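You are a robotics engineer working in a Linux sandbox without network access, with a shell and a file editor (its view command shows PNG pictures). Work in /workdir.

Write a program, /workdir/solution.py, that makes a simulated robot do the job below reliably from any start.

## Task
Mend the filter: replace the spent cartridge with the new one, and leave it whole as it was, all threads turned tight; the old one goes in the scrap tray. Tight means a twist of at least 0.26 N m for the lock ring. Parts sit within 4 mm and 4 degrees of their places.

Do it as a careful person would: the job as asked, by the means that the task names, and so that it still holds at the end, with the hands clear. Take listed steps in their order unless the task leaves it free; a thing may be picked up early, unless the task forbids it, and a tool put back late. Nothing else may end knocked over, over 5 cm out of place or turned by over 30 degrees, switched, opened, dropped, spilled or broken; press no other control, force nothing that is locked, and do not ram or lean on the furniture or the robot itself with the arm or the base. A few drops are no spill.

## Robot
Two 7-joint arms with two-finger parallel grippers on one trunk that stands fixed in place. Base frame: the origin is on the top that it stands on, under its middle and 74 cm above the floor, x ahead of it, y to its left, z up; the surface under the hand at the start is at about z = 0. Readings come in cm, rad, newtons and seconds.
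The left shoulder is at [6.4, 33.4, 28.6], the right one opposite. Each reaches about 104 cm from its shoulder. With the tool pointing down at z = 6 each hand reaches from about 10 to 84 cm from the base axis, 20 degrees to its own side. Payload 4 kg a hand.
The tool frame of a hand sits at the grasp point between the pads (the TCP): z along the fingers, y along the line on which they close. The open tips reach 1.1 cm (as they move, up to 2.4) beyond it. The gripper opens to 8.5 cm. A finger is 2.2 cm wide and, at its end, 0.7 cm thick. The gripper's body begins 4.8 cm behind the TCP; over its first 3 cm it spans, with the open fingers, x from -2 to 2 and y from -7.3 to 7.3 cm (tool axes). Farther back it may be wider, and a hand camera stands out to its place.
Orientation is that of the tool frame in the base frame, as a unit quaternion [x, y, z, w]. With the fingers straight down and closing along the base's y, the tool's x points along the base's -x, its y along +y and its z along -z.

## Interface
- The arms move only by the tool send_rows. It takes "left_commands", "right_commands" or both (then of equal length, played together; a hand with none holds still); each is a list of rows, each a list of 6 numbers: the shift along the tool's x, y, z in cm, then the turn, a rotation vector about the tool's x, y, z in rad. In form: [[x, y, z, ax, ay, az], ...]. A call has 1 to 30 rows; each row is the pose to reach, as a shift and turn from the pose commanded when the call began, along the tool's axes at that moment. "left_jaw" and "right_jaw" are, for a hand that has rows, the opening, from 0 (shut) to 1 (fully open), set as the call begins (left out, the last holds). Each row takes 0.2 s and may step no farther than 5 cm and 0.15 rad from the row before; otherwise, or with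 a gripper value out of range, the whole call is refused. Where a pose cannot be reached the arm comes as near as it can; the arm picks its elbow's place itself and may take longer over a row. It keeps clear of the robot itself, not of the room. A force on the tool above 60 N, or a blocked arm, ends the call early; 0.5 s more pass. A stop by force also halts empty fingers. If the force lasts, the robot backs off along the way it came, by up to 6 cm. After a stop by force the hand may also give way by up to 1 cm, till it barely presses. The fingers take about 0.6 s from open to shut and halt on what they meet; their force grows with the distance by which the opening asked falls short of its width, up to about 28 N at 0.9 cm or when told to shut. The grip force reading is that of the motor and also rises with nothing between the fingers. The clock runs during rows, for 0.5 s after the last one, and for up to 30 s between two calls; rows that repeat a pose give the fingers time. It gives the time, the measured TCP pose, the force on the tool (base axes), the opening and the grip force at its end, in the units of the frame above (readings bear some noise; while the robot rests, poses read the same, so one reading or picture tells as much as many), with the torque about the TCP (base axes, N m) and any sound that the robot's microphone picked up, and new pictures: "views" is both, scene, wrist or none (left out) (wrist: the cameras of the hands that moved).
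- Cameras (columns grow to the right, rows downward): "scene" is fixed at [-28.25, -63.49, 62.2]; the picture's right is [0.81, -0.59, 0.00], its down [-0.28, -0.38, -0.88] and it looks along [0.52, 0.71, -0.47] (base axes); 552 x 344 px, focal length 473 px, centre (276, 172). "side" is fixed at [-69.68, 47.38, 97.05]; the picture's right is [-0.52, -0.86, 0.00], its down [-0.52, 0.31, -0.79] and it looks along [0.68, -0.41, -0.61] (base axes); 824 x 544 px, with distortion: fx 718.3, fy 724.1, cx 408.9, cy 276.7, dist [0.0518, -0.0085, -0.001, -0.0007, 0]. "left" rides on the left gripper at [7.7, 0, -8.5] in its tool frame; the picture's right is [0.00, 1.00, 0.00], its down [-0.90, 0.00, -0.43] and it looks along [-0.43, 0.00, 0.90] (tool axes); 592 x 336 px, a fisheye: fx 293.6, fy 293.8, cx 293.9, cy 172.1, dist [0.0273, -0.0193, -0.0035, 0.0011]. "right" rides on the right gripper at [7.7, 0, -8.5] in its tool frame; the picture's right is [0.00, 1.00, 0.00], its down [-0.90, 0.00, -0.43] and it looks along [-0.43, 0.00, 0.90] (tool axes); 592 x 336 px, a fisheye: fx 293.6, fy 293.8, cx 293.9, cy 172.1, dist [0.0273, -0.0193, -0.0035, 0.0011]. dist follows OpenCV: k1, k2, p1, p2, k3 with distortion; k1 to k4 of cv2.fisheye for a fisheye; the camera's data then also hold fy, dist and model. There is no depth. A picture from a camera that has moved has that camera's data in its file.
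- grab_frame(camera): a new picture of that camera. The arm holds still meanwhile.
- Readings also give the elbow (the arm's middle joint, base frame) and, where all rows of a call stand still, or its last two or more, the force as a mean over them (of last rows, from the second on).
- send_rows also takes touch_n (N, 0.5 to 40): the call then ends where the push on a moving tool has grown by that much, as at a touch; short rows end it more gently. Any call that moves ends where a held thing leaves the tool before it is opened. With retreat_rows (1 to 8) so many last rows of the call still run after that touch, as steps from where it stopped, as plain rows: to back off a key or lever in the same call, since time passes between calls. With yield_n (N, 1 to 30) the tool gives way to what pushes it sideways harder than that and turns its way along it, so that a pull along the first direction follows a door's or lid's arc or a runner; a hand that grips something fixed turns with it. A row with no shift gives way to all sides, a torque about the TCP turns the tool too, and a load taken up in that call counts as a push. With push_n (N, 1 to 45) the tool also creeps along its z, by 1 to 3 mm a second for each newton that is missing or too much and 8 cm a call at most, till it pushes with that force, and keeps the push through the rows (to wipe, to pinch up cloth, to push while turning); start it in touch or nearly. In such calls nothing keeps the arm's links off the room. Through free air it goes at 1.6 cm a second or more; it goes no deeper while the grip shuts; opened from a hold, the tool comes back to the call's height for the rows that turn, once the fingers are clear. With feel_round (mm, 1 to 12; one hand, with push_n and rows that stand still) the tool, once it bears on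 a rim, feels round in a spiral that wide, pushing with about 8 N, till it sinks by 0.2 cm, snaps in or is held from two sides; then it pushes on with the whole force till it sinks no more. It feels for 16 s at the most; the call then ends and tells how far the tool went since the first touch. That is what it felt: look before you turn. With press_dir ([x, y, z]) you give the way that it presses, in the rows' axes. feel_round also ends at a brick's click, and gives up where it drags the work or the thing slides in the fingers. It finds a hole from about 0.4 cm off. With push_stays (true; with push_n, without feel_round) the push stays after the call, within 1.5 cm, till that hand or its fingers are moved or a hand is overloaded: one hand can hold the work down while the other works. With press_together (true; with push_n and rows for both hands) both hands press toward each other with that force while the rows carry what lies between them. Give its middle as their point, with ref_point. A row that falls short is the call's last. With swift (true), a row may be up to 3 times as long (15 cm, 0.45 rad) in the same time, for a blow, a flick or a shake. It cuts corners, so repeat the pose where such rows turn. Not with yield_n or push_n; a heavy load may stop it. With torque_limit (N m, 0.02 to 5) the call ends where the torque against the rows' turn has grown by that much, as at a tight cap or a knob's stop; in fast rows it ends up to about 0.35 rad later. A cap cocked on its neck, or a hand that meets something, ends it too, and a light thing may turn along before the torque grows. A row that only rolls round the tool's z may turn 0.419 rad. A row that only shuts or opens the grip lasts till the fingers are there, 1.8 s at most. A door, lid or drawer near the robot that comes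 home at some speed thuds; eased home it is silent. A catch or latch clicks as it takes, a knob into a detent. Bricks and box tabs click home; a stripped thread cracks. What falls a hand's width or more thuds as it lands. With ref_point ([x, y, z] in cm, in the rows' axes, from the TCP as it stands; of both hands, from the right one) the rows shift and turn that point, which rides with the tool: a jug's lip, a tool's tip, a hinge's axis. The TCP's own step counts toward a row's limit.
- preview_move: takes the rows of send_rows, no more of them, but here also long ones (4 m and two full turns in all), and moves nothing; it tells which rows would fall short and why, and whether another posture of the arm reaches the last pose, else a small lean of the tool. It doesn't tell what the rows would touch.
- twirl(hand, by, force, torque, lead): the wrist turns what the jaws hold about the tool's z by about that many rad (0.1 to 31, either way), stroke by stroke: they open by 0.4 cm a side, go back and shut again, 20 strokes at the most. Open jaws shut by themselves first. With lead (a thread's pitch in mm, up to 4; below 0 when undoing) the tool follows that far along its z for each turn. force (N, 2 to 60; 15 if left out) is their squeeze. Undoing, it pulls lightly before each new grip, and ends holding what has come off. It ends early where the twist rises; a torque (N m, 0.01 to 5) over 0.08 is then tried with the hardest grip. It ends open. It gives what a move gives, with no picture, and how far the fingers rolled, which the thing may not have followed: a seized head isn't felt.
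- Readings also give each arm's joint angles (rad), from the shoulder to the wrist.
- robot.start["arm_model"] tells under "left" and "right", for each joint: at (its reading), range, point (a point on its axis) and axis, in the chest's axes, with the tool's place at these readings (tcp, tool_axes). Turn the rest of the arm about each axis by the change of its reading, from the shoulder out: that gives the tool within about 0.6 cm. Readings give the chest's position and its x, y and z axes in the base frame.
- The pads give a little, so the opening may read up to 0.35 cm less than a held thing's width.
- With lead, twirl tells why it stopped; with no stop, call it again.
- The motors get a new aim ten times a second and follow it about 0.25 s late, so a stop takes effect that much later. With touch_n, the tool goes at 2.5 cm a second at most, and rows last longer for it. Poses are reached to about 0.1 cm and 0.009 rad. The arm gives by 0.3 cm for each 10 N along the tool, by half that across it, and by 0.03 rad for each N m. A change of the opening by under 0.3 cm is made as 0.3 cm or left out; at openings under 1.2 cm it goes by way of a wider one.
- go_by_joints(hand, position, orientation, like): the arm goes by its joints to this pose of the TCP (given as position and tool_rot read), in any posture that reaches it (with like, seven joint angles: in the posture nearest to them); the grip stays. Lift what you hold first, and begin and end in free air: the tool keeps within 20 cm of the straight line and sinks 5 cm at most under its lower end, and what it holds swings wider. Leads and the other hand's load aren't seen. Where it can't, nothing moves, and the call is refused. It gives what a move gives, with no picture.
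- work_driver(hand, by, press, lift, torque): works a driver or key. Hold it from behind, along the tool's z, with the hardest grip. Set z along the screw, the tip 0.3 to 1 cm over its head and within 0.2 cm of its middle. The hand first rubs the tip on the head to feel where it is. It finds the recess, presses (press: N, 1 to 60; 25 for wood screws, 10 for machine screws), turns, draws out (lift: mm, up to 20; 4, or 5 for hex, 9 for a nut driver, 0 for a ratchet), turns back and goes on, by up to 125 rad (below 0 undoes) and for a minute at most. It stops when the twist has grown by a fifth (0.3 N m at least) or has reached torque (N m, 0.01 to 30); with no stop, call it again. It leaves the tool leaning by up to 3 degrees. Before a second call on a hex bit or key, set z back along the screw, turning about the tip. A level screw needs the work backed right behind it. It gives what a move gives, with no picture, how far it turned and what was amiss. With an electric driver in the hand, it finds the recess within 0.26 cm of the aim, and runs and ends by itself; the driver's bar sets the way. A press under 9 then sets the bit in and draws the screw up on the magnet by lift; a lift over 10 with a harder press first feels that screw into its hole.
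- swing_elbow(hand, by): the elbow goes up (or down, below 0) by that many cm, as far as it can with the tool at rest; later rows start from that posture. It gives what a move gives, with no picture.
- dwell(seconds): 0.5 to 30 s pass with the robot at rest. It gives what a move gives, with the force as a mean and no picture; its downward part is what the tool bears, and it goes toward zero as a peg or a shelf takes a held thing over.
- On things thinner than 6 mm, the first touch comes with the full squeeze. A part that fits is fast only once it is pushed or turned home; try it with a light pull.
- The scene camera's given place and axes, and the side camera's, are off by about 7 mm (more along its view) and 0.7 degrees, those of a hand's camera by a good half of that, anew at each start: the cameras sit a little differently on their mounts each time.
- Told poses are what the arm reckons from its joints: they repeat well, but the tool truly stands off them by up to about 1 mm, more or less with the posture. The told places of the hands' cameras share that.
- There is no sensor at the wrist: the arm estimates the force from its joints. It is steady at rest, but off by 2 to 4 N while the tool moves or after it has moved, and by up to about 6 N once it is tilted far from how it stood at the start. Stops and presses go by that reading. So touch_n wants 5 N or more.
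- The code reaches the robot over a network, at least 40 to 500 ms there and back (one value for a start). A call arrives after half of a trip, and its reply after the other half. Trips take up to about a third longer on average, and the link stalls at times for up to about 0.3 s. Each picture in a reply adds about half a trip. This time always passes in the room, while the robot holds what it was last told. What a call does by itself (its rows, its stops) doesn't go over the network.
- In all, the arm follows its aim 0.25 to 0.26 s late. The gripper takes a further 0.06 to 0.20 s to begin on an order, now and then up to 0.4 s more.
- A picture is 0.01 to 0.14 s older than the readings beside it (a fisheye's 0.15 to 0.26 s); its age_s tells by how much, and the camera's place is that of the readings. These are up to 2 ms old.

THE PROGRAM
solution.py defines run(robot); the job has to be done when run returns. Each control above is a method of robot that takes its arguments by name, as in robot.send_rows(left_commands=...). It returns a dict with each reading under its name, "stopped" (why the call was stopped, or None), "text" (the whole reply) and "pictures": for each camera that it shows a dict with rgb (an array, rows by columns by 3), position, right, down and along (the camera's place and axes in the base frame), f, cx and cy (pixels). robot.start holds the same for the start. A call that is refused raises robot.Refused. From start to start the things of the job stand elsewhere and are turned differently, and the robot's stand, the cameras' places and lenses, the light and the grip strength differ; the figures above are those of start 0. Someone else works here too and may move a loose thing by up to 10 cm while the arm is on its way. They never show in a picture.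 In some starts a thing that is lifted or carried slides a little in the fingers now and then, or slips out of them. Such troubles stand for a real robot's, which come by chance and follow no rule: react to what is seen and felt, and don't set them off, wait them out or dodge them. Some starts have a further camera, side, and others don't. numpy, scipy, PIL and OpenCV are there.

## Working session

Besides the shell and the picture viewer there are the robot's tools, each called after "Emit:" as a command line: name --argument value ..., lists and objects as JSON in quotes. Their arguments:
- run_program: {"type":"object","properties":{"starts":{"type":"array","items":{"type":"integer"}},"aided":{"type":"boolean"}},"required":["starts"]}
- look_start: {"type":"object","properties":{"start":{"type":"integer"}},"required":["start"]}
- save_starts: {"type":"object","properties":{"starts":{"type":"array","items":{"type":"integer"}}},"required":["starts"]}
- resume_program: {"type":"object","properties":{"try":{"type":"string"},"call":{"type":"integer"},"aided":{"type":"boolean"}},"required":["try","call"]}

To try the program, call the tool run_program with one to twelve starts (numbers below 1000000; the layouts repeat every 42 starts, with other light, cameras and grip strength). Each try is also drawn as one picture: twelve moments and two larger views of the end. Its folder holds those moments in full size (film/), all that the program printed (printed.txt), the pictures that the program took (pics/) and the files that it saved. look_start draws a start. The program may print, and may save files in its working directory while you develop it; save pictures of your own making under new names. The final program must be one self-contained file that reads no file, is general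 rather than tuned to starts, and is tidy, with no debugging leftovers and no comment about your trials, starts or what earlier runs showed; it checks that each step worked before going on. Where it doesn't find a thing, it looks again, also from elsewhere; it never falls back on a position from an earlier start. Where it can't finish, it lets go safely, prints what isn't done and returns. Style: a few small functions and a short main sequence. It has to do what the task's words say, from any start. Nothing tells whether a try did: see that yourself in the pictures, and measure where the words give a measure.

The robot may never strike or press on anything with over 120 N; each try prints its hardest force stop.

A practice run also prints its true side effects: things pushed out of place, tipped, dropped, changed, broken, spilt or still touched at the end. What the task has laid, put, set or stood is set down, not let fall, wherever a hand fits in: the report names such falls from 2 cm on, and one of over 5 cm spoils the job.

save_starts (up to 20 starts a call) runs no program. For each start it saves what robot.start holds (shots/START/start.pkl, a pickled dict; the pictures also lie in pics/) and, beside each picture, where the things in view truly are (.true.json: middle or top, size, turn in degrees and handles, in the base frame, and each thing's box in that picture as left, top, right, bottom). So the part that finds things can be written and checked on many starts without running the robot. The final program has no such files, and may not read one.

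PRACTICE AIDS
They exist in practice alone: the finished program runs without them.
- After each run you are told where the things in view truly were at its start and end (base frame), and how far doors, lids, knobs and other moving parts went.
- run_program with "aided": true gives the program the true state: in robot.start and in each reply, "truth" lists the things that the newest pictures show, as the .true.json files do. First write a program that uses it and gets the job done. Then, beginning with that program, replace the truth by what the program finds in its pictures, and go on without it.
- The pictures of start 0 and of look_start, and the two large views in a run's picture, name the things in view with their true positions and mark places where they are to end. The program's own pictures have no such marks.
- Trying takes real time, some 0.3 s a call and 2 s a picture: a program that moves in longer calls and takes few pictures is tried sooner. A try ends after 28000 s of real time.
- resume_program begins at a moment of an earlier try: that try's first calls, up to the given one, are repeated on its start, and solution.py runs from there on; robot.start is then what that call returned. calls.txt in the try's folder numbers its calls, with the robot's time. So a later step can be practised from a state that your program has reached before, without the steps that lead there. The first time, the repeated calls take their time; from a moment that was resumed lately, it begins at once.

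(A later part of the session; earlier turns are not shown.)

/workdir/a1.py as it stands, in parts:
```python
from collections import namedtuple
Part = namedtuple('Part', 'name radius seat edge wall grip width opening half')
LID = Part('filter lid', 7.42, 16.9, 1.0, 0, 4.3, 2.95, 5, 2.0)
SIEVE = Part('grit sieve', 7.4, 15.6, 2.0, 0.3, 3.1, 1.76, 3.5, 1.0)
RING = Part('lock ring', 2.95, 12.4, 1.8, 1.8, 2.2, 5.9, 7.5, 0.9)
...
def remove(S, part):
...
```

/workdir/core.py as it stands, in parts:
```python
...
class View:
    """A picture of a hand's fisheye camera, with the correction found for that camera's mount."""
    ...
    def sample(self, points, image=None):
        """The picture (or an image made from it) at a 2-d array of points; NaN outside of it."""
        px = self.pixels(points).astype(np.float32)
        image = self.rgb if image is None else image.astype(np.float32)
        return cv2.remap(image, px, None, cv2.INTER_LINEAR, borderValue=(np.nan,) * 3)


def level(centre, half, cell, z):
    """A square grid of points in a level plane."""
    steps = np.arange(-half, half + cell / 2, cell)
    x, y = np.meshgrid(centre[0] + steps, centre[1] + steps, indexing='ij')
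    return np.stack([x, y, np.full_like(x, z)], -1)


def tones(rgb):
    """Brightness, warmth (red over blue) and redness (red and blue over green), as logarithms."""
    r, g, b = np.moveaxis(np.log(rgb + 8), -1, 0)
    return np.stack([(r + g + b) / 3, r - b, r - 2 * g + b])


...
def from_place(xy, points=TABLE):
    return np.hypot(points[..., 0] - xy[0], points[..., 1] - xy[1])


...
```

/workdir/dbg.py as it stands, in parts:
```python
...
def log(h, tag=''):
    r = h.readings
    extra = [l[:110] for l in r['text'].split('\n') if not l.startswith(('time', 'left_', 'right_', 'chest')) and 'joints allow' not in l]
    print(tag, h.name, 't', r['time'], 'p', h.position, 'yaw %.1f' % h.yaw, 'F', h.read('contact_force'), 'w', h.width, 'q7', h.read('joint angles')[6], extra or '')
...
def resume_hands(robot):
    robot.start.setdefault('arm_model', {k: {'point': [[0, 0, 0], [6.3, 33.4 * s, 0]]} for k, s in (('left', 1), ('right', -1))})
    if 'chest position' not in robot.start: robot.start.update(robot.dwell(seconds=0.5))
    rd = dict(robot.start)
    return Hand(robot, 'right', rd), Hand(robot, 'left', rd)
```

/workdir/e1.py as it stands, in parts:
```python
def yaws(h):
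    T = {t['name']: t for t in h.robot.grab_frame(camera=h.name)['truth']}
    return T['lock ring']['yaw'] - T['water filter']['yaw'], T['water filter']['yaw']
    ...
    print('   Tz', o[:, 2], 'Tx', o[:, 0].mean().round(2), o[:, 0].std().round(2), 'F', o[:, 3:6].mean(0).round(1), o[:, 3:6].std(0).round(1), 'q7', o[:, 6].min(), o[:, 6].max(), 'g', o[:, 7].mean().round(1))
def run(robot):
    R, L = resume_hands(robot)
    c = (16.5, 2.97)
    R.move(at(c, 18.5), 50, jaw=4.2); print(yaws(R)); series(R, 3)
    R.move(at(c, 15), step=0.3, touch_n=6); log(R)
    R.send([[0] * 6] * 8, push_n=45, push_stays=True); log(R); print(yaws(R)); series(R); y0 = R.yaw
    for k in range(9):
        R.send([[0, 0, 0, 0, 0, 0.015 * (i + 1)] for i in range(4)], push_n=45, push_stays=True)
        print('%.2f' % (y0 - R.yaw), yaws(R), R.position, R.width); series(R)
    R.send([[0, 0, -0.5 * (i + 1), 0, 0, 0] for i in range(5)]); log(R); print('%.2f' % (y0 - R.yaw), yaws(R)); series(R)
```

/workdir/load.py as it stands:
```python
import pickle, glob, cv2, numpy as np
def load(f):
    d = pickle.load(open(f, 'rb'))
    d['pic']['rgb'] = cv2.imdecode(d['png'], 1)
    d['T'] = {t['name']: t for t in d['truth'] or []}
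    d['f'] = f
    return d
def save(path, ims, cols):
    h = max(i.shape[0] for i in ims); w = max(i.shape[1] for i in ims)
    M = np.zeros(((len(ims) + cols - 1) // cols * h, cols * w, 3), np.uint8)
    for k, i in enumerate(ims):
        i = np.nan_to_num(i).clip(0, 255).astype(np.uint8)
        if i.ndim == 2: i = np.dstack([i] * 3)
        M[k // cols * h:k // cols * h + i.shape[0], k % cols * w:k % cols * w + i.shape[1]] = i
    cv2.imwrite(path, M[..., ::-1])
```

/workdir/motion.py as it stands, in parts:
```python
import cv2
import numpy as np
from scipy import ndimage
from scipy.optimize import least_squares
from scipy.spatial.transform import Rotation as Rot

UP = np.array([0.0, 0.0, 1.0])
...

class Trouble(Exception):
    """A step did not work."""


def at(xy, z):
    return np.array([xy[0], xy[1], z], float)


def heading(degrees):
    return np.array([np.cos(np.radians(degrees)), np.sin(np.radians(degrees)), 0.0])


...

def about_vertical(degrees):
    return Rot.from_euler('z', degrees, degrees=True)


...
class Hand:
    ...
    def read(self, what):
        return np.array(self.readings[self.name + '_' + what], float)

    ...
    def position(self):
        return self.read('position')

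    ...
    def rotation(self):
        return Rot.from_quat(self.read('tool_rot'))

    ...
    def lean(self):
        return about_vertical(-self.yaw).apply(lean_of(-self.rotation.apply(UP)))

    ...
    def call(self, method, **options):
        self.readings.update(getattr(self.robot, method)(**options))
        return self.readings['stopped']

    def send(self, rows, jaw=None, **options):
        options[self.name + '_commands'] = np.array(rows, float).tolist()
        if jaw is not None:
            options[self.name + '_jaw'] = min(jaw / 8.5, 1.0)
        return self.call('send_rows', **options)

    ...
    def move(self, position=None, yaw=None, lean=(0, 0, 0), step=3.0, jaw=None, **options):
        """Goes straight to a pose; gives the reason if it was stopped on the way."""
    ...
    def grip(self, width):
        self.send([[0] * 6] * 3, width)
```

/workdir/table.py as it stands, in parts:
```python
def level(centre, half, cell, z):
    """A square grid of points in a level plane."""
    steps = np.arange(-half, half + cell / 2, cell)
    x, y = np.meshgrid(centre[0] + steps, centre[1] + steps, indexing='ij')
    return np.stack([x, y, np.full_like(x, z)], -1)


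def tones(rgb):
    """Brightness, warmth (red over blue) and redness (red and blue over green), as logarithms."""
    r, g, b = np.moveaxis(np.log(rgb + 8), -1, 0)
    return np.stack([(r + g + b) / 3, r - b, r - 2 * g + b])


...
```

```bash
cd /workdir && python3 - <<'EOF'
s=open('e1.py').read()
s=s[:s.index('def run(')]+'''def run(robot):
    R, L = resume_hands(robot)
    c = np.array((16.5, 2.97, 0))
    R.grip(7.5); R.move(at(c, 19.5), 50); R.grip(0)
    p = c + heading(-40) * 2.45
    R.move(at(p, 18), 50); print(yaws(R))
    R.move(at(p, 15), step=0.3, touch_n=6); log(R)
    R.send([[0] * 6] * 8, push_n=40, push_stays=True); log(R); print(yaws(R)); y0 = R.yaw
    def report():
        F = []; T = []
        for k in range(3):
            R.call('dwell', seconds=0.5 + 0.05 * k); F.append(R.read('mean force')); T.append(R.read('torque')[2])
        t = heading(R.yaw - 90 + 90)
        print('%.2f' % (y0 - R.yaw), yaws(R), R.position, 'w', R.width, 'Ft', (np.array(F) @ t).round(1), 'Fr %.1f' % np.mean(np.array(F) @ heading(R.yaw - 90)), 'Fz %.1f' % F[-1][2], 'Tz', T)
    report()
    for k in range(12):
        ref = R.rotation.inv().apply(at(c, R.position[2]) - R.position)
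        R.send([[0, 0, 0, 0, 0, 0.015 * (i + 1)] for i in range(4)], push_n=40, push_stays=True, ref_point=ref.tolist())
        report()
    R.send([[0, 0, -0.5 * (i + 1), 0, 0, 0] for i in range(6)]); report()
'''
open('e1.py','w').write(s)
EOF
cat motion.py dbg.py e1.py > solution.py
```

```text
(no output)
```

Emit:
resume_program --try "020_start9" --call 239 --aided true

```text
start 9: the program ran to its end; ended at 580 s after 77 calls; force stops 0; side effects: wf body is still touched; picture: runs/025_start9/film.png
truly, at the start (base frame, cm): new cartridge middle [13.2, -20.3, 4.3], turned -90.0 degrees; grit sieve middle [16.5, 3.0, 16.6], turned -90.0 degrees; filter lid middle [16.5, 3.0, 18.9], turned -90.0 degrees; scrap top [16.5, 19.5, 0.4], turned -90.0 degrees; leaflet middle [38.8, 0.6, 13.3], turned -97.0 degrees; water filter middle [15.0, 3.0, 8.6], turned -90.0 degrees; scrap tray middle [16.5, 19.5, 1.3], turned -90.0 degrees
truly, at the end (base frame, cm): new cartridge middle [16.4, 2.9, 11.0], turned -92.0 degrees; grit sieve middle [-2.0, -16.0, 1.0], turned -90.0 degrees; filter lid middle [0.0, 16.0, 2.0], turned -90.0 degrees; lock ring middle [16.5, 3.0, 13.3], turned -103.0 degrees; spent cartridge middle [16.6, 19.5, 4.7], turned -30.0 degrees; scrap top [16.5, 19.5, 0.4], turned -90.0 degrees; water filter middle [15.0, 3.0, 8.6], turned -91.0 degrees; leaflet middle [38.8, 0.6, 13.3], turned -97.0 degrees; scrap tray middle [16.5, 19.5, 1.3], turned -90.0 degrees; strainer basket middle [25.0, 44.5, 3.7], turned -90.0 degrees; wiper frame middle [11.0, 44.5, 3.0], turned -90.0 degrees
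(-8.0, -91.0)
 right t 502.2 p [18.38  1.48 16.57] yaw 50.2 F [-1.  -0.8  0.7] w 0.0 q7 2.733 ['head pan, tilt: [-0.314, 1.178]', 'stopped in row 8 (right hand): the force on the tool changed by as much as was asked; the commanded pose now l']
 right t 504.5 p [18.37  1.47 16.56] yaw 50.2 F [ -4.5 -11.1  41.1] w 0.0 q7 2.728 ['head pan, tilt: [-0.314, 1.178]']
(-8.0, -91.0)
-0.15 (-8.0, -91.0) [18.4   1.5  16.56] w 0.0 Ft [-11.3 -11.1  -9.7] Fr 3.3 Fz 40.4 Tz [np.float64(-0.03), np.float64(-0.01), np.float64(0.06)]
3.23 (-8.0, -91.0) [18.45  1.43 16.54] w 0.0 Ft [-7.3 -7.4 -7.7] Fr 5.9 Fz 40.0 Tz [np.float64(0.14), np.float64(-0.09), np.float64(-0.24)]
6.83 (-8.0, -91.0) [18.48  1.38 16.55] w 0.0 Ft [-5.1 -5.2 -5.1] Fr 4.5 Fz 38.7 Tz [np.float64(0.06), np.float64(0.1), np.float64(0.03)]
10.28 (-8.0, -91.0) [18.49  1.35 16.56] w 0.0 Ft [-1.9 -2.  -2. ] Fr 7.3 Fz 41.0 Tz [np.float64(0.16), np.float64(0.11), np.float64(0.11)]
13.90 (-8.0, -91.0) [18.49  1.29 16.57] w 0.0 Ft [ 0.2 -0.  -0.2] Fr 6.3 Fz 39.1 Tz [np.float64(0.01), np.float64(-0.05), np.float64(-0.15)]
16.80 (-9.0, -91.0) [18.47  1.24 16.55] w 0.0 Ft [2.  1.9 1.9] Fr 5.6 Fz 42.0 Tz [np.float64(-0.09), np.float64(-0.19), np.float64(-0.2)]
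20.50 (-9.0, -91.0) [18.48  1.19 16.55] w 0.0 Ft [4.5 4.4 4.4] Fr 7.2 Fz 40.8 Tz [np.float64(0.14), np.float64(-0.02), np.float64(0.02)]
24.28 (-10.0, -91.0) [18.44  1.12 16.56] w 0.0 Ft [7.4 7.1 6.9] Fr 6.2 Fz 39.5 Tz [np.float64(0.14), np.float64(-0.16), np.float64(-0.05)]
27.56 (-10.0, -91.0) [18.43  1.04 16.56] w 0.0 Ft [9.  8.7 8.4] Fr 5.1 Fz 40.2 Tz [np.float64(0.03), np.float64(-0.03), np.float64(-0.15)]
31.05 (-10.0, -91.0) [18.38  0.98 16.55] w 0.0 Ft [10.2  9.9  9.7] Fr 6.4 Fz 40.1 Tz [np.float64(0.18), np.float64(0.1), np.float64(0.19)]
34.76 (-11.0, -91.0) [18.33  0.89 16.56] w 0.0 Ft [12.5 12.3 12. ] Fr 5.0 Fz 40.7 Tz [np.float64(0.11), np.float64(0.07), np.float64(0.0)]
37.98 (-11.0, -91.0) [18.26  0.84 16.57] w 0.0 Ft [13.9 13.8 13.7] Fr 3.0 Fz 38.9 Tz [np.float64(-0.05), np.float64(-0.09), np.float64(-0.11)]
41.67 (-12.0, -91.0) [18.21  0.78 16.57] w 0.0 Ft [17.6 17.4 17.2] Fr 2.2 Fz 40.6 Tz [np.float64(0.11), np.float64(0.03), np.float64(0.0)]
41.21 (-12.0, -91.0) [17.06  0.03 17.47] w 0.0 Ft [-1.1 -1.1 -1.1] Fr 0.7 Fz -2.6 Tz [np.float64(-0.06), np.float64(-0.06), np.float64(-0.06)]
```

```bash
cd /workdir && python3 - <<'EOF'
s=open('e1.py').read()
s=s[:s.index('def run(')]+'''def run(robot):
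    R, L = resume_hands(robot)
    c = np.array((16.5, 2.97, 0))
    def report(tag):
        R.call('dwell', seconds=1.5); print(tag, R.position, R.read('mean force'), R.read('torque'), end=' ')
        print([(t['centre'], t['yaw'], t['tilt']) for t in robot.grab_frame(camera='right')['truth'] if t['name'] == 'water filter'])
    R.move(at(c, 18), 50, jaw=7.5); R.move(at(c, 14.6), step=0.5, touch_n=8); R.move(at(c, 14.4)); R.move(at(c, 14.6)); report('open')
    R.grip(0); report('shut')
    R.move(at(c, 15.6), step=0.2); report('up')
    R.move(at(c, 16.2), step=0.2); report('up')
    R.grip(0); R.move(at(c, 14.6), step=0.2); report('down')
    R.grip(7.5); report('open'); R.move(at(c, 30)); 
    R.move([16.5, -10, 30], 0, (0.6, 0, 0), jaw=0); R.move([16.5, -9, 4], 0, (0.9, 0, 0)); report('beside')
    for y in (-8, -7, -6.5, -6, -5.5, -5, -4.5):
        R.move([16.5, y, 4], 0, (0.9, 0, 0), step=0.2); report('push')
    R.move([16.5, -6, 4], 0, (0.9, 0, 0), step=0.2); report('back')
'''
s=s.replace("R.move([16.5, -10, 30], 0, (0.6, 0, 0), jaw=0); R.move([16.5, -9, 4], 0, (0.9, 0, 0))","R.move([16.5, -9, 30], -45, jaw=0); R.move([16.5, -9, 30], -90, (0, 0.5, 0)); R.move([16.5, -9, 6], -90, (0, 0.5, 0))").replace("R.move([16.5, y, 4], 0, (0.9, 0, 0)","R.move([16.5, y, 6], -90, (0, 0.5, 0)").replace("R.move([16.5, -6, 4], 0, (0.9, 0, 0)","R.move([16.5, -6, 6], -90, (0, 0.5, 0)")
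s=s.replace("R.grip(7.5); report('open'); R.move(at(c, 30)); ","R.grip(7.5); report('open'); R.move(at(c, 30)); R.move(at(c, 30), -45); R.move([16.5, 14, 30], -45, jaw=0)")
a=s.index("    R.move([16.5, -9, 30], -45")
s=s[:s.index("    R.grip(7.5); report('open')")]+'''    R.grip(7.5); report('open'); R.grip(0)
    for d in (0.5, 1, 1.5, 2, 1.5, 1, 0.5, 0, -0.5):
        R.move(at(c + [0, d, 0], 14.6), step=0.1); report('drag')
    R.grip(7.5); report('open')
'''
open('e1.py','w').write(s)
EOF
cat motion.py dbg.py e1.py > solution.py
```

```text
(no output)
```

Emit:
resume_program --try "020_start9" --call 227 --aided true

```text
start 9: the program ran to its end; ended at 556 s after 53 calls; force stops 0; side effects: none; picture: runs/026_start9/film.png
truly, at the start (base frame, cm): new cartridge middle [13.2, -20.3, 4.3], turned -90.0 degrees; grit sieve middle [16.5, 3.0, 16.6], turned -90.0 degrees; filter lid middle [16.5, 3.0, 18.9], turned -90.0 degrees; scrap top [16.5, 19.5, 0.4], turned -90.0 degrees; leaflet middle [38.8, 0.6, 13.3], turned -97.0 degrees; water filter middle [15.0, 3.0, 8.6], turned -90.0 degrees; scrap tray middle [16.5, 19.5, 1.3], turned -90.0 degrees
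truly, at the end (base frame, cm): new cartridge middle [16.3, 2.1, 11.0], turned -94.0 degrees; grit sieve middle [-2.0, -16.0, 1.0], turned -90.0 degrees; filter lid middle [0.0, 16.0, 2.0], turned -90.0 degrees; lock ring middle [16.3, 2.2, 13.3], turned -104.0 degrees; spent cartridge middle [16.6, 19.5, 4.7], turned -30.0 degrees; scrap top [16.5, 19.5, 0.4], turned -90.0 degrees; water filter middle [14.8, 2.3, 8.6], turned -95.0 degrees; scrap tray middle [16.5, 19.5, 1.3], turned -90.0 degrees; leaflet middle [38.8, 0.6, 13.3], turned -97.0 degrees; leaflet middle [47.8, 57.0, 13.3], turned -90.0 degrees; pusher middle [28.0, 56.0, 4.5], turned -90.0 degrees; strainer basket middle [25.0, 44.5, 3.7], turned -90.0 degrees; wiper frame middle [11.0, 44.5, 3.0], turned -90.0 degrees
open [16.5   2.98 14.62] [-0.81 -1.49 -1.3 ] [ 0.36 -0.01 -0.12] [([15.0, 3.0, 8.6], -91.0, 0)]
shut [16.47  3.   14.63] [-0.36 -1.38 -1.04] [ 0.34  0.09 -0.16] [([15.0, 3.0, 8.6], -90.0, 0)]
up [16.48  2.94 14.92] [ -0.24  -2.16 -21.72] [ 0.39  0.01 -0.37] [([15.0, 3.0, 8.9], -91.0, 0)]
up [16.5   2.91 16.8 ] [ -1.26  -1.97 -21.21] [ 0.42 -0.11 -0.29] [([15.0, 3.0, 10.8], -91.0, 1)]
down [16.54  3.05 14.67] [ -1.09  -1.09 -18.7 ] [ 0.22 -0.12  0.03] [([15.1, 3.1, 8.6], -91.0, 0)]
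open [16.51  3.07 14.67] [-0.04 -0.32 -0.57] [ 0.16 -0.1   0.04] [([15.0, 3.1, 8.6], -91.0, 0)]
drag [16.49  3.09 14.69] [-2.97 -8.25  4.41] [ 0.19 -0.07  0.04] [([15.0, 3.1, 8.6], -91.0, 0)]
drag [16.48  3.82 14.82] [ -5.05 -14.32   8.76] [ 0.24 -0.49  0.09] [([15.0, 3.6, 8.8], -92.0, 2)]
drag [16.59  4.43 14.73] [ -2.73 -14.29  13.73] [ 0.14 -0.37  0.13] [([15.0, 4.0, 8.9], -93.0, 4)]
drag [16.68  5.02 14.72] [ -0.9  -16.27  14.08] [ 0.23 -0.64  0.24] [([14.9, 4.3, 9.1], -93.0, 6)]
drag [16.65  4.42 14.44] [  2.96 -12.99  12.62] [-0.01 -0.43  0.09] [([14.9, 3.9, 8.9], -93.0, 3)]
drag [16.61  4.17 14.34] [ 6.17 -8.55  5.2 ] [ 0.03 -0.07  0.05] [([14.9, 3.8, 8.8], -94.0, 2)]
drag [16.36  3.62 14.22] [ 4.03 -1.77 -0.72] [ 0.08  0.09 -0.07] [([14.7, 3.4, 8.6], -94.0, 1)]
drag [16.36  3.25 14.36] [ 1.54  3.27 -5.92] [ 0.21 -0.07 -0.08] [([14.7, 3.1, 8.7], -95.0, 1)]
drag [16.37  2.38 14.37] [ -1.72  -0.42 -14.24] [ 0.17 -0.13 -0.05] [([14.7, 2.2, 8.7], -95.0, 1)]
open [16.52  2.54 14.26] [-1.04 -0.68 -1.64] [ 0.3  -0.06 -0.13] [([14.8, 2.3, 8.6], -95.0, 0)]
```

```bash
cd /workdir
cat motion.py vision.py table.py > core.py
cat > t2.py <<'EOF'
from load import *; from core import *
np.set_printoptions(precision=2,suppress=True,linewidth=200)
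P={'filter lid':(2.0,1.2,4.5,6.5),'grit sieve':(1.0,0.4,2.5,5.5),'lock ring':(0.9,1.8,2.1,2.7),'new cartridge':(4.3,7.0,1.7,2.2),'spent cartridge':(4.3,7.0,1.7,2.2)}
for run in sorted(glob.glob('runs/01[67]_*')+glob.glob('runs/020_*')):
    wood={}; out={}
    for f in sorted(glob.glob(run+'/v*.pkl')):
        tag=f.split('_',3)[-1][:-4]
        if not (tag=='survey' or tag.startswith('near')): continue
        d=load(f); v=View(d['pic'])
        if tag=='survey':
            near=tones(v.sample(level((10,v.eye[1]),16,0.5,0))).reshape(3,-1)
            wood[d['hand']]=np.median(near[:, near[1] > np.nanmedian(near[1]) - 0.1], 1); continue
        n=[k for k in P if k[:3]==tag[-3:]][0]
        if n not in d['T']: continue
        half,e,r0,r1=P[n]; c=np.array(d['T'][n]['centre'])
        a=np.radians(np.arange(0,360,6))[:,None]; r=np.linspace(r0,r1,5)[None]
        pts=np.stack([c[0]+r*np.cos(a),c[1]+r*np.sin(a),0*r*a+c[2]-half+e],-1)
        t=tones(v.sample(pts)).reshape(3,-1)-wood[d['hand']][:,None]
        out[n[:3]+('F' if c[2]>8 else 'T')]=np.nanmedian(t,1)
    print(run[5:],'wood',wood['right'],' '.join(k+str(out[k]) for k in sorted(out)))
EOF
python3 t2.py
```

```text
016_start0 wood [4.64 0.5  0.01] filF[ 0.76 -0.41 -0.04] griF[ 0.33 -0.41 -0.03] locF[ 0.14 -1.2   0.02] locT[ 0.02 -1.3  -0.  ] newT[ 0.45 -0.37 -0.04] speF[ 0.09  0.21 -0.17]
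016_start7 wood [4.62 0.63 0.01] filF[ 0.67 -0.43 -0.04] griF[ 0.26 -0.43 -0.03]
017_start1 wood [ 4.6   0.55 -0.  ] filF[ 0.55 -0.42 -0.02] griF[ 0.19 -0.41 -0.03] griT[ 0.36 -0.43 -0.03] locF[ 0.05 -1.23  0.02] locT[ 0.01 -1.31  0.02] newT[ 0.39 -0.37 -0.03] speF[ 0.05  0.21 -0.17]
017_start25 wood [ 4.55  0.56 -0.02] filF[ 0.71 -0.41 -0.04] griF[ 0.52 -0.45 -0.04]
017_start28 wood [4.59 0.4  0.03] filF[ 0.9  -0.34 -0.06] griF[ 0.36 -0.36 -0.05] locF[-0.16 -1.2  -0.  ] speF[ 0.06  0.21 -0.16]
017_start3 wood [ 4.67  0.47 -0.  ] filF[ 0.54 -0.52  0.  ] griF[ 0.39 -0.41 -0.03] griT[ 0.18 -0.39 -0.03] locF[ 0.11 -1.2   0.01] locT[-0.37 -1.23  0.02] newT[ 0.44 -0.37 -0.04] speF[ 0.06  0.21 -0.16]
017_start5 wood [ 4.61  0.49 -0.  ] filF[ 0.76 -0.42 -0.04] filT[ 0.56 -0.36 -0.05] griF[ 0.19 -0.42 -0.03] griT[ 0.48 -0.45 -0.04] locF[-0.08 -1.16  0.02] locT[-0.05 -1.31  0.03] newT[ 0.5  -0.36 -0.03] speF[-0.03  0.21 -0.14]
017_start7 wood [4.62 0.63 0.01] filF[ 0.6  -0.43 -0.04] griF[ 0.24 -0.43 -0.03] locF[-0.05 -1.26  0.02] speF[ 0.09  0.21 -0.15]
020_start25 wood [ 4.63  0.56 -0.02] filF[ 0.78 -0.41 -0.04] griF[ 0.45 -0.44 -0.03] locF[-0.05 -1.28  0.04] locT[-0.17 -1.22  0.05] newT[ 0.68 -0.36 -0.04] speF[-0.08  0.2  -0.15]
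020_start28 wood [4.57 0.4  0.03] filF[ 0.71 -0.34 -0.05] filT[ 0.56 -0.32 -0.06] griF[ 0.29 -0.36 -0.05] griT[ 0.19 -0.41 -0.04] locF[ 0.23 -1.06  0.02] locT[-0.01 -1.23 -0.02] newT[ 0.49 -0.34 -0.05] speF[ 0.13  0.2  -0.15]
020_start7 wood [4.61 0.64 0.01] filF[ 0.76 -0.42 -0.04] filT[ 0.57 -0.36 -0.04] griF[ 0.43 -0.44 -0.04] griT[ 0.66 -0.47 -0.04] locF[ 0.14 -1.08  0.05] locT[-0.06 -1.33  0.02] newT[ 0.39 -0.38 -0.03] speF[ 0.    0.21 -0.15]
020_start9 wood [4.68 0.48 0.01] filF[ 0.85 -0.4  -0.04] filT[ 0.7  -0.36 -0.05] griF[ 0.27 -0.41 -0.03] griT[ 0.09 -0.4  -0.03] locF[ 0.1  -1.1   0.03] locT[-0.03 -1.29 -0.  ] newT[ 0.55 -0.37 -0.04] speF[ 0.01  0.22 -0.16]
```

```bash
cd /workdir && cat > vision.py <<'EOF'


def tones(rgb):
    """Brightness, warmth (red over blue) and redness (red and blue over green), as logarithms."""
    r, g, b = np.moveaxis(np.log(rgb + 8.0), -1, 0)
    return np.stack([(r + g + b) / 3, r - b, r - 2 * g + b], -1).astype(np.float32)


def level(centre, half, cell, z):
    """A square grid of points in a level plane."""
    steps = np.arange(-half, half + cell / 2, cell)
    x, y = np.meshgrid(centre[0] + steps, centre[1] + steps, indexing='ij')
    return np.stack([x, y, np.full_like(x, z)], -1)


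class View:
    """A picture of a hand's fisheye camera, in tones that are counted from those of the table."""

    def __init__(self, picture, mount, wood=None):
        self.picture = picture
        self.focal = np.array([picture['f'], picture.get('fy', picture['f'])])
        self.middle = np.array([picture['cx'], picture['cy']])
        self.set_mount(mount)
        self.tones = tones(cv2.GaussianBlur(picture['rgb'].astype(np.float32), (0, 0), 0.8))
        if wood is None:
            below = self.sample(level((10, self.eye[1]), 16, 0.5, 0)).reshape(-1, 3)
            wood = np.median(below[below[:, 1] > np.nanmedian(below[:, 1]) - 0.1], 0)
        self.wood = wood
        self.tones -= wood

    def set_mount(self, mount):
        told = np.array([self.picture[k] for k in ('right', 'down', 'along')]).T
        self.axes = told @ Rot.from_rotvec(mount[3:]).as_matrix()
        self.eye = self.picture['position'] + told @ mount[:3]

    def bend(self, angle):
        return angle * (1 + sum(k * angle ** (2 * i + 2) for i, k in enumerate(self.picture['dist'])))

    def pixels(self, points):
        local = (points - self.eye) @ self.axes
        radius = np.maximum(np.linalg.norm(local[..., :2], axis=-1), 1e-9)
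        angle = np.arctan2(radius, local[..., 2])
        bent = np.where(angle < 1.3, self.bend(angle), 9.0)
        return local[..., :2] * (bent / radius)[..., None] * self.focal + self.middle

    def rays(self, pixels):
        flat = (pixels - self.middle) / self.focal
        bent = np.maximum(np.linalg.norm(flat, axis=-1), 1e-9)
        angles = np.linspace(0, 1.3, 400)
        angle = np.interp(bent, self.bend(angles), angles)
        local = np.concatenate([flat * (np.sin(angle) / bent)[..., None], np.cos(angle)[..., None]], -1)
        return local @ self.axes.T

    def sample(self, points):
        """The tones at a 2-d array of points; NaN outside of the picture."""
        return cv2.remap(self.tones, self.pixels(points).astype(np.float32), None, cv2.INTER_LINEAR,
                         borderValue=(np.nan,) * 3)


def likeness(tone, colour):
    """From 0 to 1: how near the tones are to a colour, whatever the light on it."""
    spread = np.array([0.12 + 0.2 * abs(colour[0]), 0.13])
    return np.nan_to_num(np.exp(-(((tone[..., 1:] - colour) / spread) ** 2).sum(-1)))


def outline(part, pose, eye):
    """Points on a part's round outline as seen from the eye, with their outward and onward directions.
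    A pose is the middle of the part's underside and the two components of its lean."""
    turn = Rot.from_rotvec([pose[3], pose[4], 0])
    axis, outward = turn.apply(UP), turn.apply([heading(a) for a in range(0, 360, 4)])
    top = pose[:3] + axis * part.edge + outward * part.radius
    wall_shows = ((eye - top) * outward).sum(1) > 0
    return top - np.outer(wall_shows, axis) * part.wall, outward, np.cross(axis, outward)


def edges(view, part, pose, span):
    """The pixels where the picture has an edge near the outline, and which of them can be trusted."""
    points, outward, _ = outline(part, pose, view.eye)
    steps = np.linspace(-span - 0.2, span + 0.2, 61)
    tone = view.sample(points[:, None] + outward[:, None] * steps[:, None])
    blur = max(0.04, span / 10) / (steps[1] - steps[0])
    slope = ndimage.gaussian_filter1d(tone, blur, 1, 1, mode='nearest') * blur * 2.5
    like = likeness(tone, part.colour) * (tone[..., 0] > -0.9)
    inside = np.roll(like, int(2 * blur), 1)
    strength = np.nan_to_num(np.tanh(2 * np.linalg.norm(slope, axis=-1))) * (0.1 + inside)
    strength *= 1.5 - np.roll(like, -int(2 * blur), 1)
    best = np.argmax(strength * np.exp(-(steps / span) ** 2 / 2) * (np.abs(steps) <= span), 1)
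    rows, size = np.arange(len(best)), np.nan_to_num(np.linalg.norm(slope, axis=-1))
    for _ in range(int(2 * blur)):
        best = np.clip(best + np.argmax([size[rows, best + i] for i in (-1, 0, 1)], 0) - 1, 1, len(steps) - 2)
    before, peak, after = (size[rows, best + i] for i in (-1, 0, 1))
    shift = np.clip((after - before) / np.maximum(2 * (2 * peak - before - after), 1e-6), -1, 1)
    found = points + outward * (steps[best] + shift * (steps[1] - steps[0]))[:, None]
    return view.pixels(found), (peak > 0.04) & (inside[rows, best] > 0.3) & np.isfinite(tone).all((1, 2))


def misses(view, part, pose, pixels):
    """By how much (cm) the lines of sight through these pixels miss the outline."""
    points, _, onward = outline(part, pose, view.eye)
    normal = np.cross(view.rays(pixels), onward)
    return ((points - view.eye) * normal).sum(1) / np.linalg.norm(normal, axis=1)


def fit(views, part, guess, doubt, spans=(0.5, 0.25, 0.15)):
    """The pose that fits the outline best, and the share of the outline that was seen there.
    Entries of the guess and its doubt beyond the fifth are a correction of the camera's mount."""
    guess, doubt = np.array(guess, float), np.array(doubt, float)
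    state = np.zeros(len(guess))

    def errors(state):
        values = guess + state * doubt
        for view in views if len(values) > 5 else ():
            view.set_mount(values[5:])
        gaps = [misses(view, part, values, pixels)[good] for view, (pixels, good) in zip(views, seen)]
        scaled = np.concatenate(gaps) / (span / 6)
        return np.r_[np.sign(scaled) * np.sqrt(np.log1p(scaled ** 2)), state]

    for span in spans:
        seen = [edges(view, part, guess + state * doubt, span) for view in views]
        state = least_squares(errors, state, max_nfev=12).x
        left = errors(state)[:-len(state)]
    return guess + state * doubt, (np.abs(left) < 1.5).sum() / (90 * len(views))


def search(view, part, near, half, z):
    """Where, about this place and with its underside at this height, the picture looks most like the part."""
    cell = 0.15 if part.radius < 5 else 0.25
    grid = level(near, half + part.radius + 1, cell, z + part.edge)
    tone = view.sample(grid)
    slope = sum(ndimage.gaussian_filter(tone, (1, 1, 0), order) * unit
                for order, unit in (((1, 0, 0), 1), ((0, 1, 0), 1j)))
    slope = np.nan_to_num(slope)
    flow = (slope ** 2).sum(-1) / ((np.abs(slope) ** 2).sum(-1) + 0.03 ** 2)
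    around = level((0, 0), cell * round((part.radius + 1) / cell), cell, 0) @ [1, 1j, 0]
    rim = np.exp(-((np.abs(around) - part.radius) / cell) ** 2)
    face = (np.abs(around) < part.radius) & (np.abs(around) > part.radius * 0.65)
    round_edge = fftconvolve(flow, rim * np.exp(-2j * np.angle(around)) / rim.sum(), 'same').real
    coloured = fftconvolve(likeness(tone, part.colour), face / face.sum(), 'same')
    score = np.maximum(round_edge, 0) * coloured * (from_place(near, grid) < half)
    best = np.unravel_index(np.argmax(score), score.shape)
    return np.r_[grid[best][:2], z, 0, 0], score[best]
EOF
python3 - <<'EOF'
s=open('/workdir/motion.py').read()
s=s.replace("from scipy.spatial","from scipy.signal import fftconvolve\nfrom scipy.spatial").replace("import cv2\n","from collections import namedtuple\n\nimport cv2\n")
s=s.replace('''def about_vertical''','''def from_place(xy, points):
    return np.hypot(points[..., 0] - xy[0], points[..., 1] - xy[1])


def about_vertical''')
s=s.replace('''class Trouble''','''Part = namedtuple('Part', 'name colour radius edge wall seat grip width opening')
PALE, BLUE, BROWN = (-0.4, -0.03), (-1.22, 0.02), (0.21, -0.16)
BODY = Part('filter', PALE, 7.4, 17.2, 0, 0, 0, 0, 0)
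LID = Part('lid', PALE, 7.42, 1.0, 0, 16.9, 4.3, 2.95, 5.0)
SIEVE = Part('sieve', PALE, 7.4, 2.0, 0.3, 15.6, 3.1, 1.76, 3.5)
RING = Part('lock ring', BLUE, 2.95, 1.8, 1.8, 12.4, 2.2, 5.9, 7.5)
SPENT = Part('spent cartridge', BROWN, 2.45, 7.0, 0.3, 6.7, 9.7, 1.0, 3.0)
NEW = SPENT._replace(name='new cartridge', colour=PALE)


class Trouble''')
open('/workdir/motion.py','w').write(s)
EOF
cat motion.py vision.py > core.py
cat > ev.py <<'EOF'
from load import *; from core import *
import sys,time,collections,os
np.set_printoptions(precision=2,suppress=True,linewidth=200)
PARTS={'fil':(LID,'filter lid',2.0),'gri':(SIEVE,'grit sieve',1.0),'loc':(RING,'lock ring',0.9),'new':(NEW,'new cartridge',4.3),'spe':(SPENT,'spent cartridge',4.3)}
def tag(f): return os.path.basename(f)[:-4].split('_',2)[2]
def calib(run):
    cf=run+'/calib.pkl'
    if os.path.exists(cf): return pickle.load(open(cf,'rb'))
    out={}
    for h in ('right','left'):
        d=load(glob.glob(f'{run}/v*_{h}_survey.pkl')[0]); v=View(d['pic'],np.zeros(6)); wood=v.wood
        t=time.time()
        g,sc=search(v,LID,(19,0),20,LID.seat)
        vs=[View(load(f)['pic'],np.zeros(6),wood) for f in sorted(glob.glob(f'{run}/v*_{h}_cal.pkl'))]
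        p,sh=fit(vs,LID,np.r_[g,np.zeros(6)],[2,2,0,0,0,.4,.4,.8,.01,.01,.01],(1.5,1.0,0.5,0.25,0.15))
        c=np.array(d['T']['filter lid']['centre'])
        print(run,h,'search %.2f'%sc,(g[:2]-c[:2]),'fit',p[:2]-c[:2],p[5:8],p[8:]*57.3,'share %.2f t %.1f'%(sh,time.time()-t))
        out[h]=(p[5:],wood,p[:2]-c[:2])
    pickle.dump(out,open(cf,'wb')); return out
RUNS=sorted(glob.glob('runs/01[67]_*')+glob.glob('runs/020_*'))
if __name__=='__main__':
    for run in RUNS:
        if os.path.exists(run+'/calib.pkl'): os.remove(run+'/calib.pkl')
        calib(run)
EOF
python3 ev.py
```

```text
runs/016_start0 right search 0.84 [ 0.33 -0.42] fit [ 0.08 -0.05] [ 0.15 -0.18 -0.11] [-0.09 -0.2  -0.13] share 0.84 t 1.0
runs/016_start0 left search 0.82 [-0.17  0.58] fit [-0.12  0.02] [-0.17 -0.05  0.12] [-0.19 -0.48  0.24] share 0.90 t 0.9
runs/016_start7 right search 0.62 [ 0.33 -0.67] fit [ 0.13 -0.02] [ 0.19 -0.39 -0.41] [-0.21  0.28  0.24] share 0.87 t 1.1
runs/016_start7 left search 0.85 [ 0.33 -0.17] fit [-0.09 -0.07] [ 0.39 -0.55 -0.14] [-0.05 -0.02 -0.46] share 0.90 t 0.9
runs/017_start1 right search 0.85 [0.08 0.08] fit [-0.02 -0.06] [ 0.31 -0.07  1.01] [ 0.11 -0.08  1.17] share 0.96 t 0.9
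runs/017_start1 left search 0.71 [0.58 0.83] fit [0.09 0.06] [-0.52 -0.49 -0.29] [-0.12  0.12 -0.14] share 0.85 t 1.1
runs/017_start25 right search 0.84 [-0.67  0.33] fit [-0.02 -0.15] [0.14 0.31 1.38] [-0.22  0.09 -0.29] share 0.88 t 1.0
runs/017_start25 left search 0.74 [-0.17  0.08] fit [ 0.01 -0.  ] [ 0.23  0.12 -0.72] [-0.4   0.35 -0.05] share 0.81 t 1.1
runs/017_start28 right search 0.87 [-0.17 -0.67] fit [ 0.08 -0.03] [ 0.17  0.23 -0.37] [-0.09  0.12  0.03] share 0.90 t 0.9
runs/017_start28 left search 0.82 [0.08 0.08] fit [-0.03  0.03] [ 0.01 -0.2  -0.13] [-0.19  0.37 -0.48] share 0.87 t 1.0
runs/017_start3 right search 0.63 [-0.17  0.33] fit [-0.12  0.  ] [0.08 0.03 1.18] [0.05 0.32 0.39] share 0.93 t 1.0
runs/017_start3 left search 0.43 [0.08 0.58] fit [0.1  0.06] [-0.08 -0.08 -1.22] [-0.04  0.02  0.06] share 0.85 t 1.2
runs/017_start5 right search 0.91 [0.08 0.58] fit [-0.07  0.06] [-0.56 -0.25  0.13] [0.04 0.01 0.42] share 0.89 t 0.9
runs/017_start5 left search 0.86 [0.33 0.08] fit [ 0.09 -0.01] [ 0.11 -0.19 -0.43] [ 0.03  0.25 -0.05] share 0.85 t 1.1
runs/017_start7 right search 0.62 [ 0.33 -0.67] fit [ 0.13 -0.02] [ 0.08 -0.41 -0.4 ] [-0.25  0.62 -0.58] share 0.88 t 1.2
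runs/017_start7 left search 0.85 [ 0.58 -0.17] fit [-0.09 -0.06] [ 0.41 -0.56 -0.15] [-0.1  -0.08 -0.35] share 0.90 t 1.1
runs/020_start25 right search 0.70 [-0.67  0.33] fit [-0.04 -0.13] [0.11 0.32 1.38] [-0.21  0.2  -0.4 ] share 0.85 t 1.2
runs/020_start25 left search 0.72 [-0.17  0.08] fit [-0.01 -0.01] [ 0.24  0.11 -0.71] [-0.41  0.36 -0.2 ] share 0.84 t 1.2
runs/020_start28 right search 0.88 [-0.17 -0.67] fit [ 0.07 -0.03] [ 0.21  0.27 -0.35] [-0.01  0.01  0.15] share 0.89 t 1.0
runs/020_start28 left search 0.82 [-0.17  0.08] fit [-0.04  0.02] [ 0.07 -0.21 -0.14] [-0.21  0.2  -0.3 ] share 0.88 t 1.1
runs/020_start7 right search 0.61 [ 0.33 -0.67] fit [ 0.13 -0.03] [ 0.22 -0.39 -0.4 ] [-0.22  0.19  0.39] share 0.88 t 1.2
runs/020_start7 left search 0.85 [ 0.58 -0.17] fit [-0.09 -0.06] [ 0.39 -0.58 -0.14] [-0.16 -0.03 -0.5 ] share 0.88 t 1.2
runs/020_start9 right search 0.86 [-0.42  0.33] fit [-0.12 -0.03] [-0.44 -0.05  0.12] [-0.32  0.14  0.09] share 0.91 t 1.0
runs/020_start9 left search 0.69 [0.08 0.58] fit [0.07 0.04] [ 0.04  0.03 -0.91] [-0.23  0.01 -0.12] share 0.89 t 1.1
```

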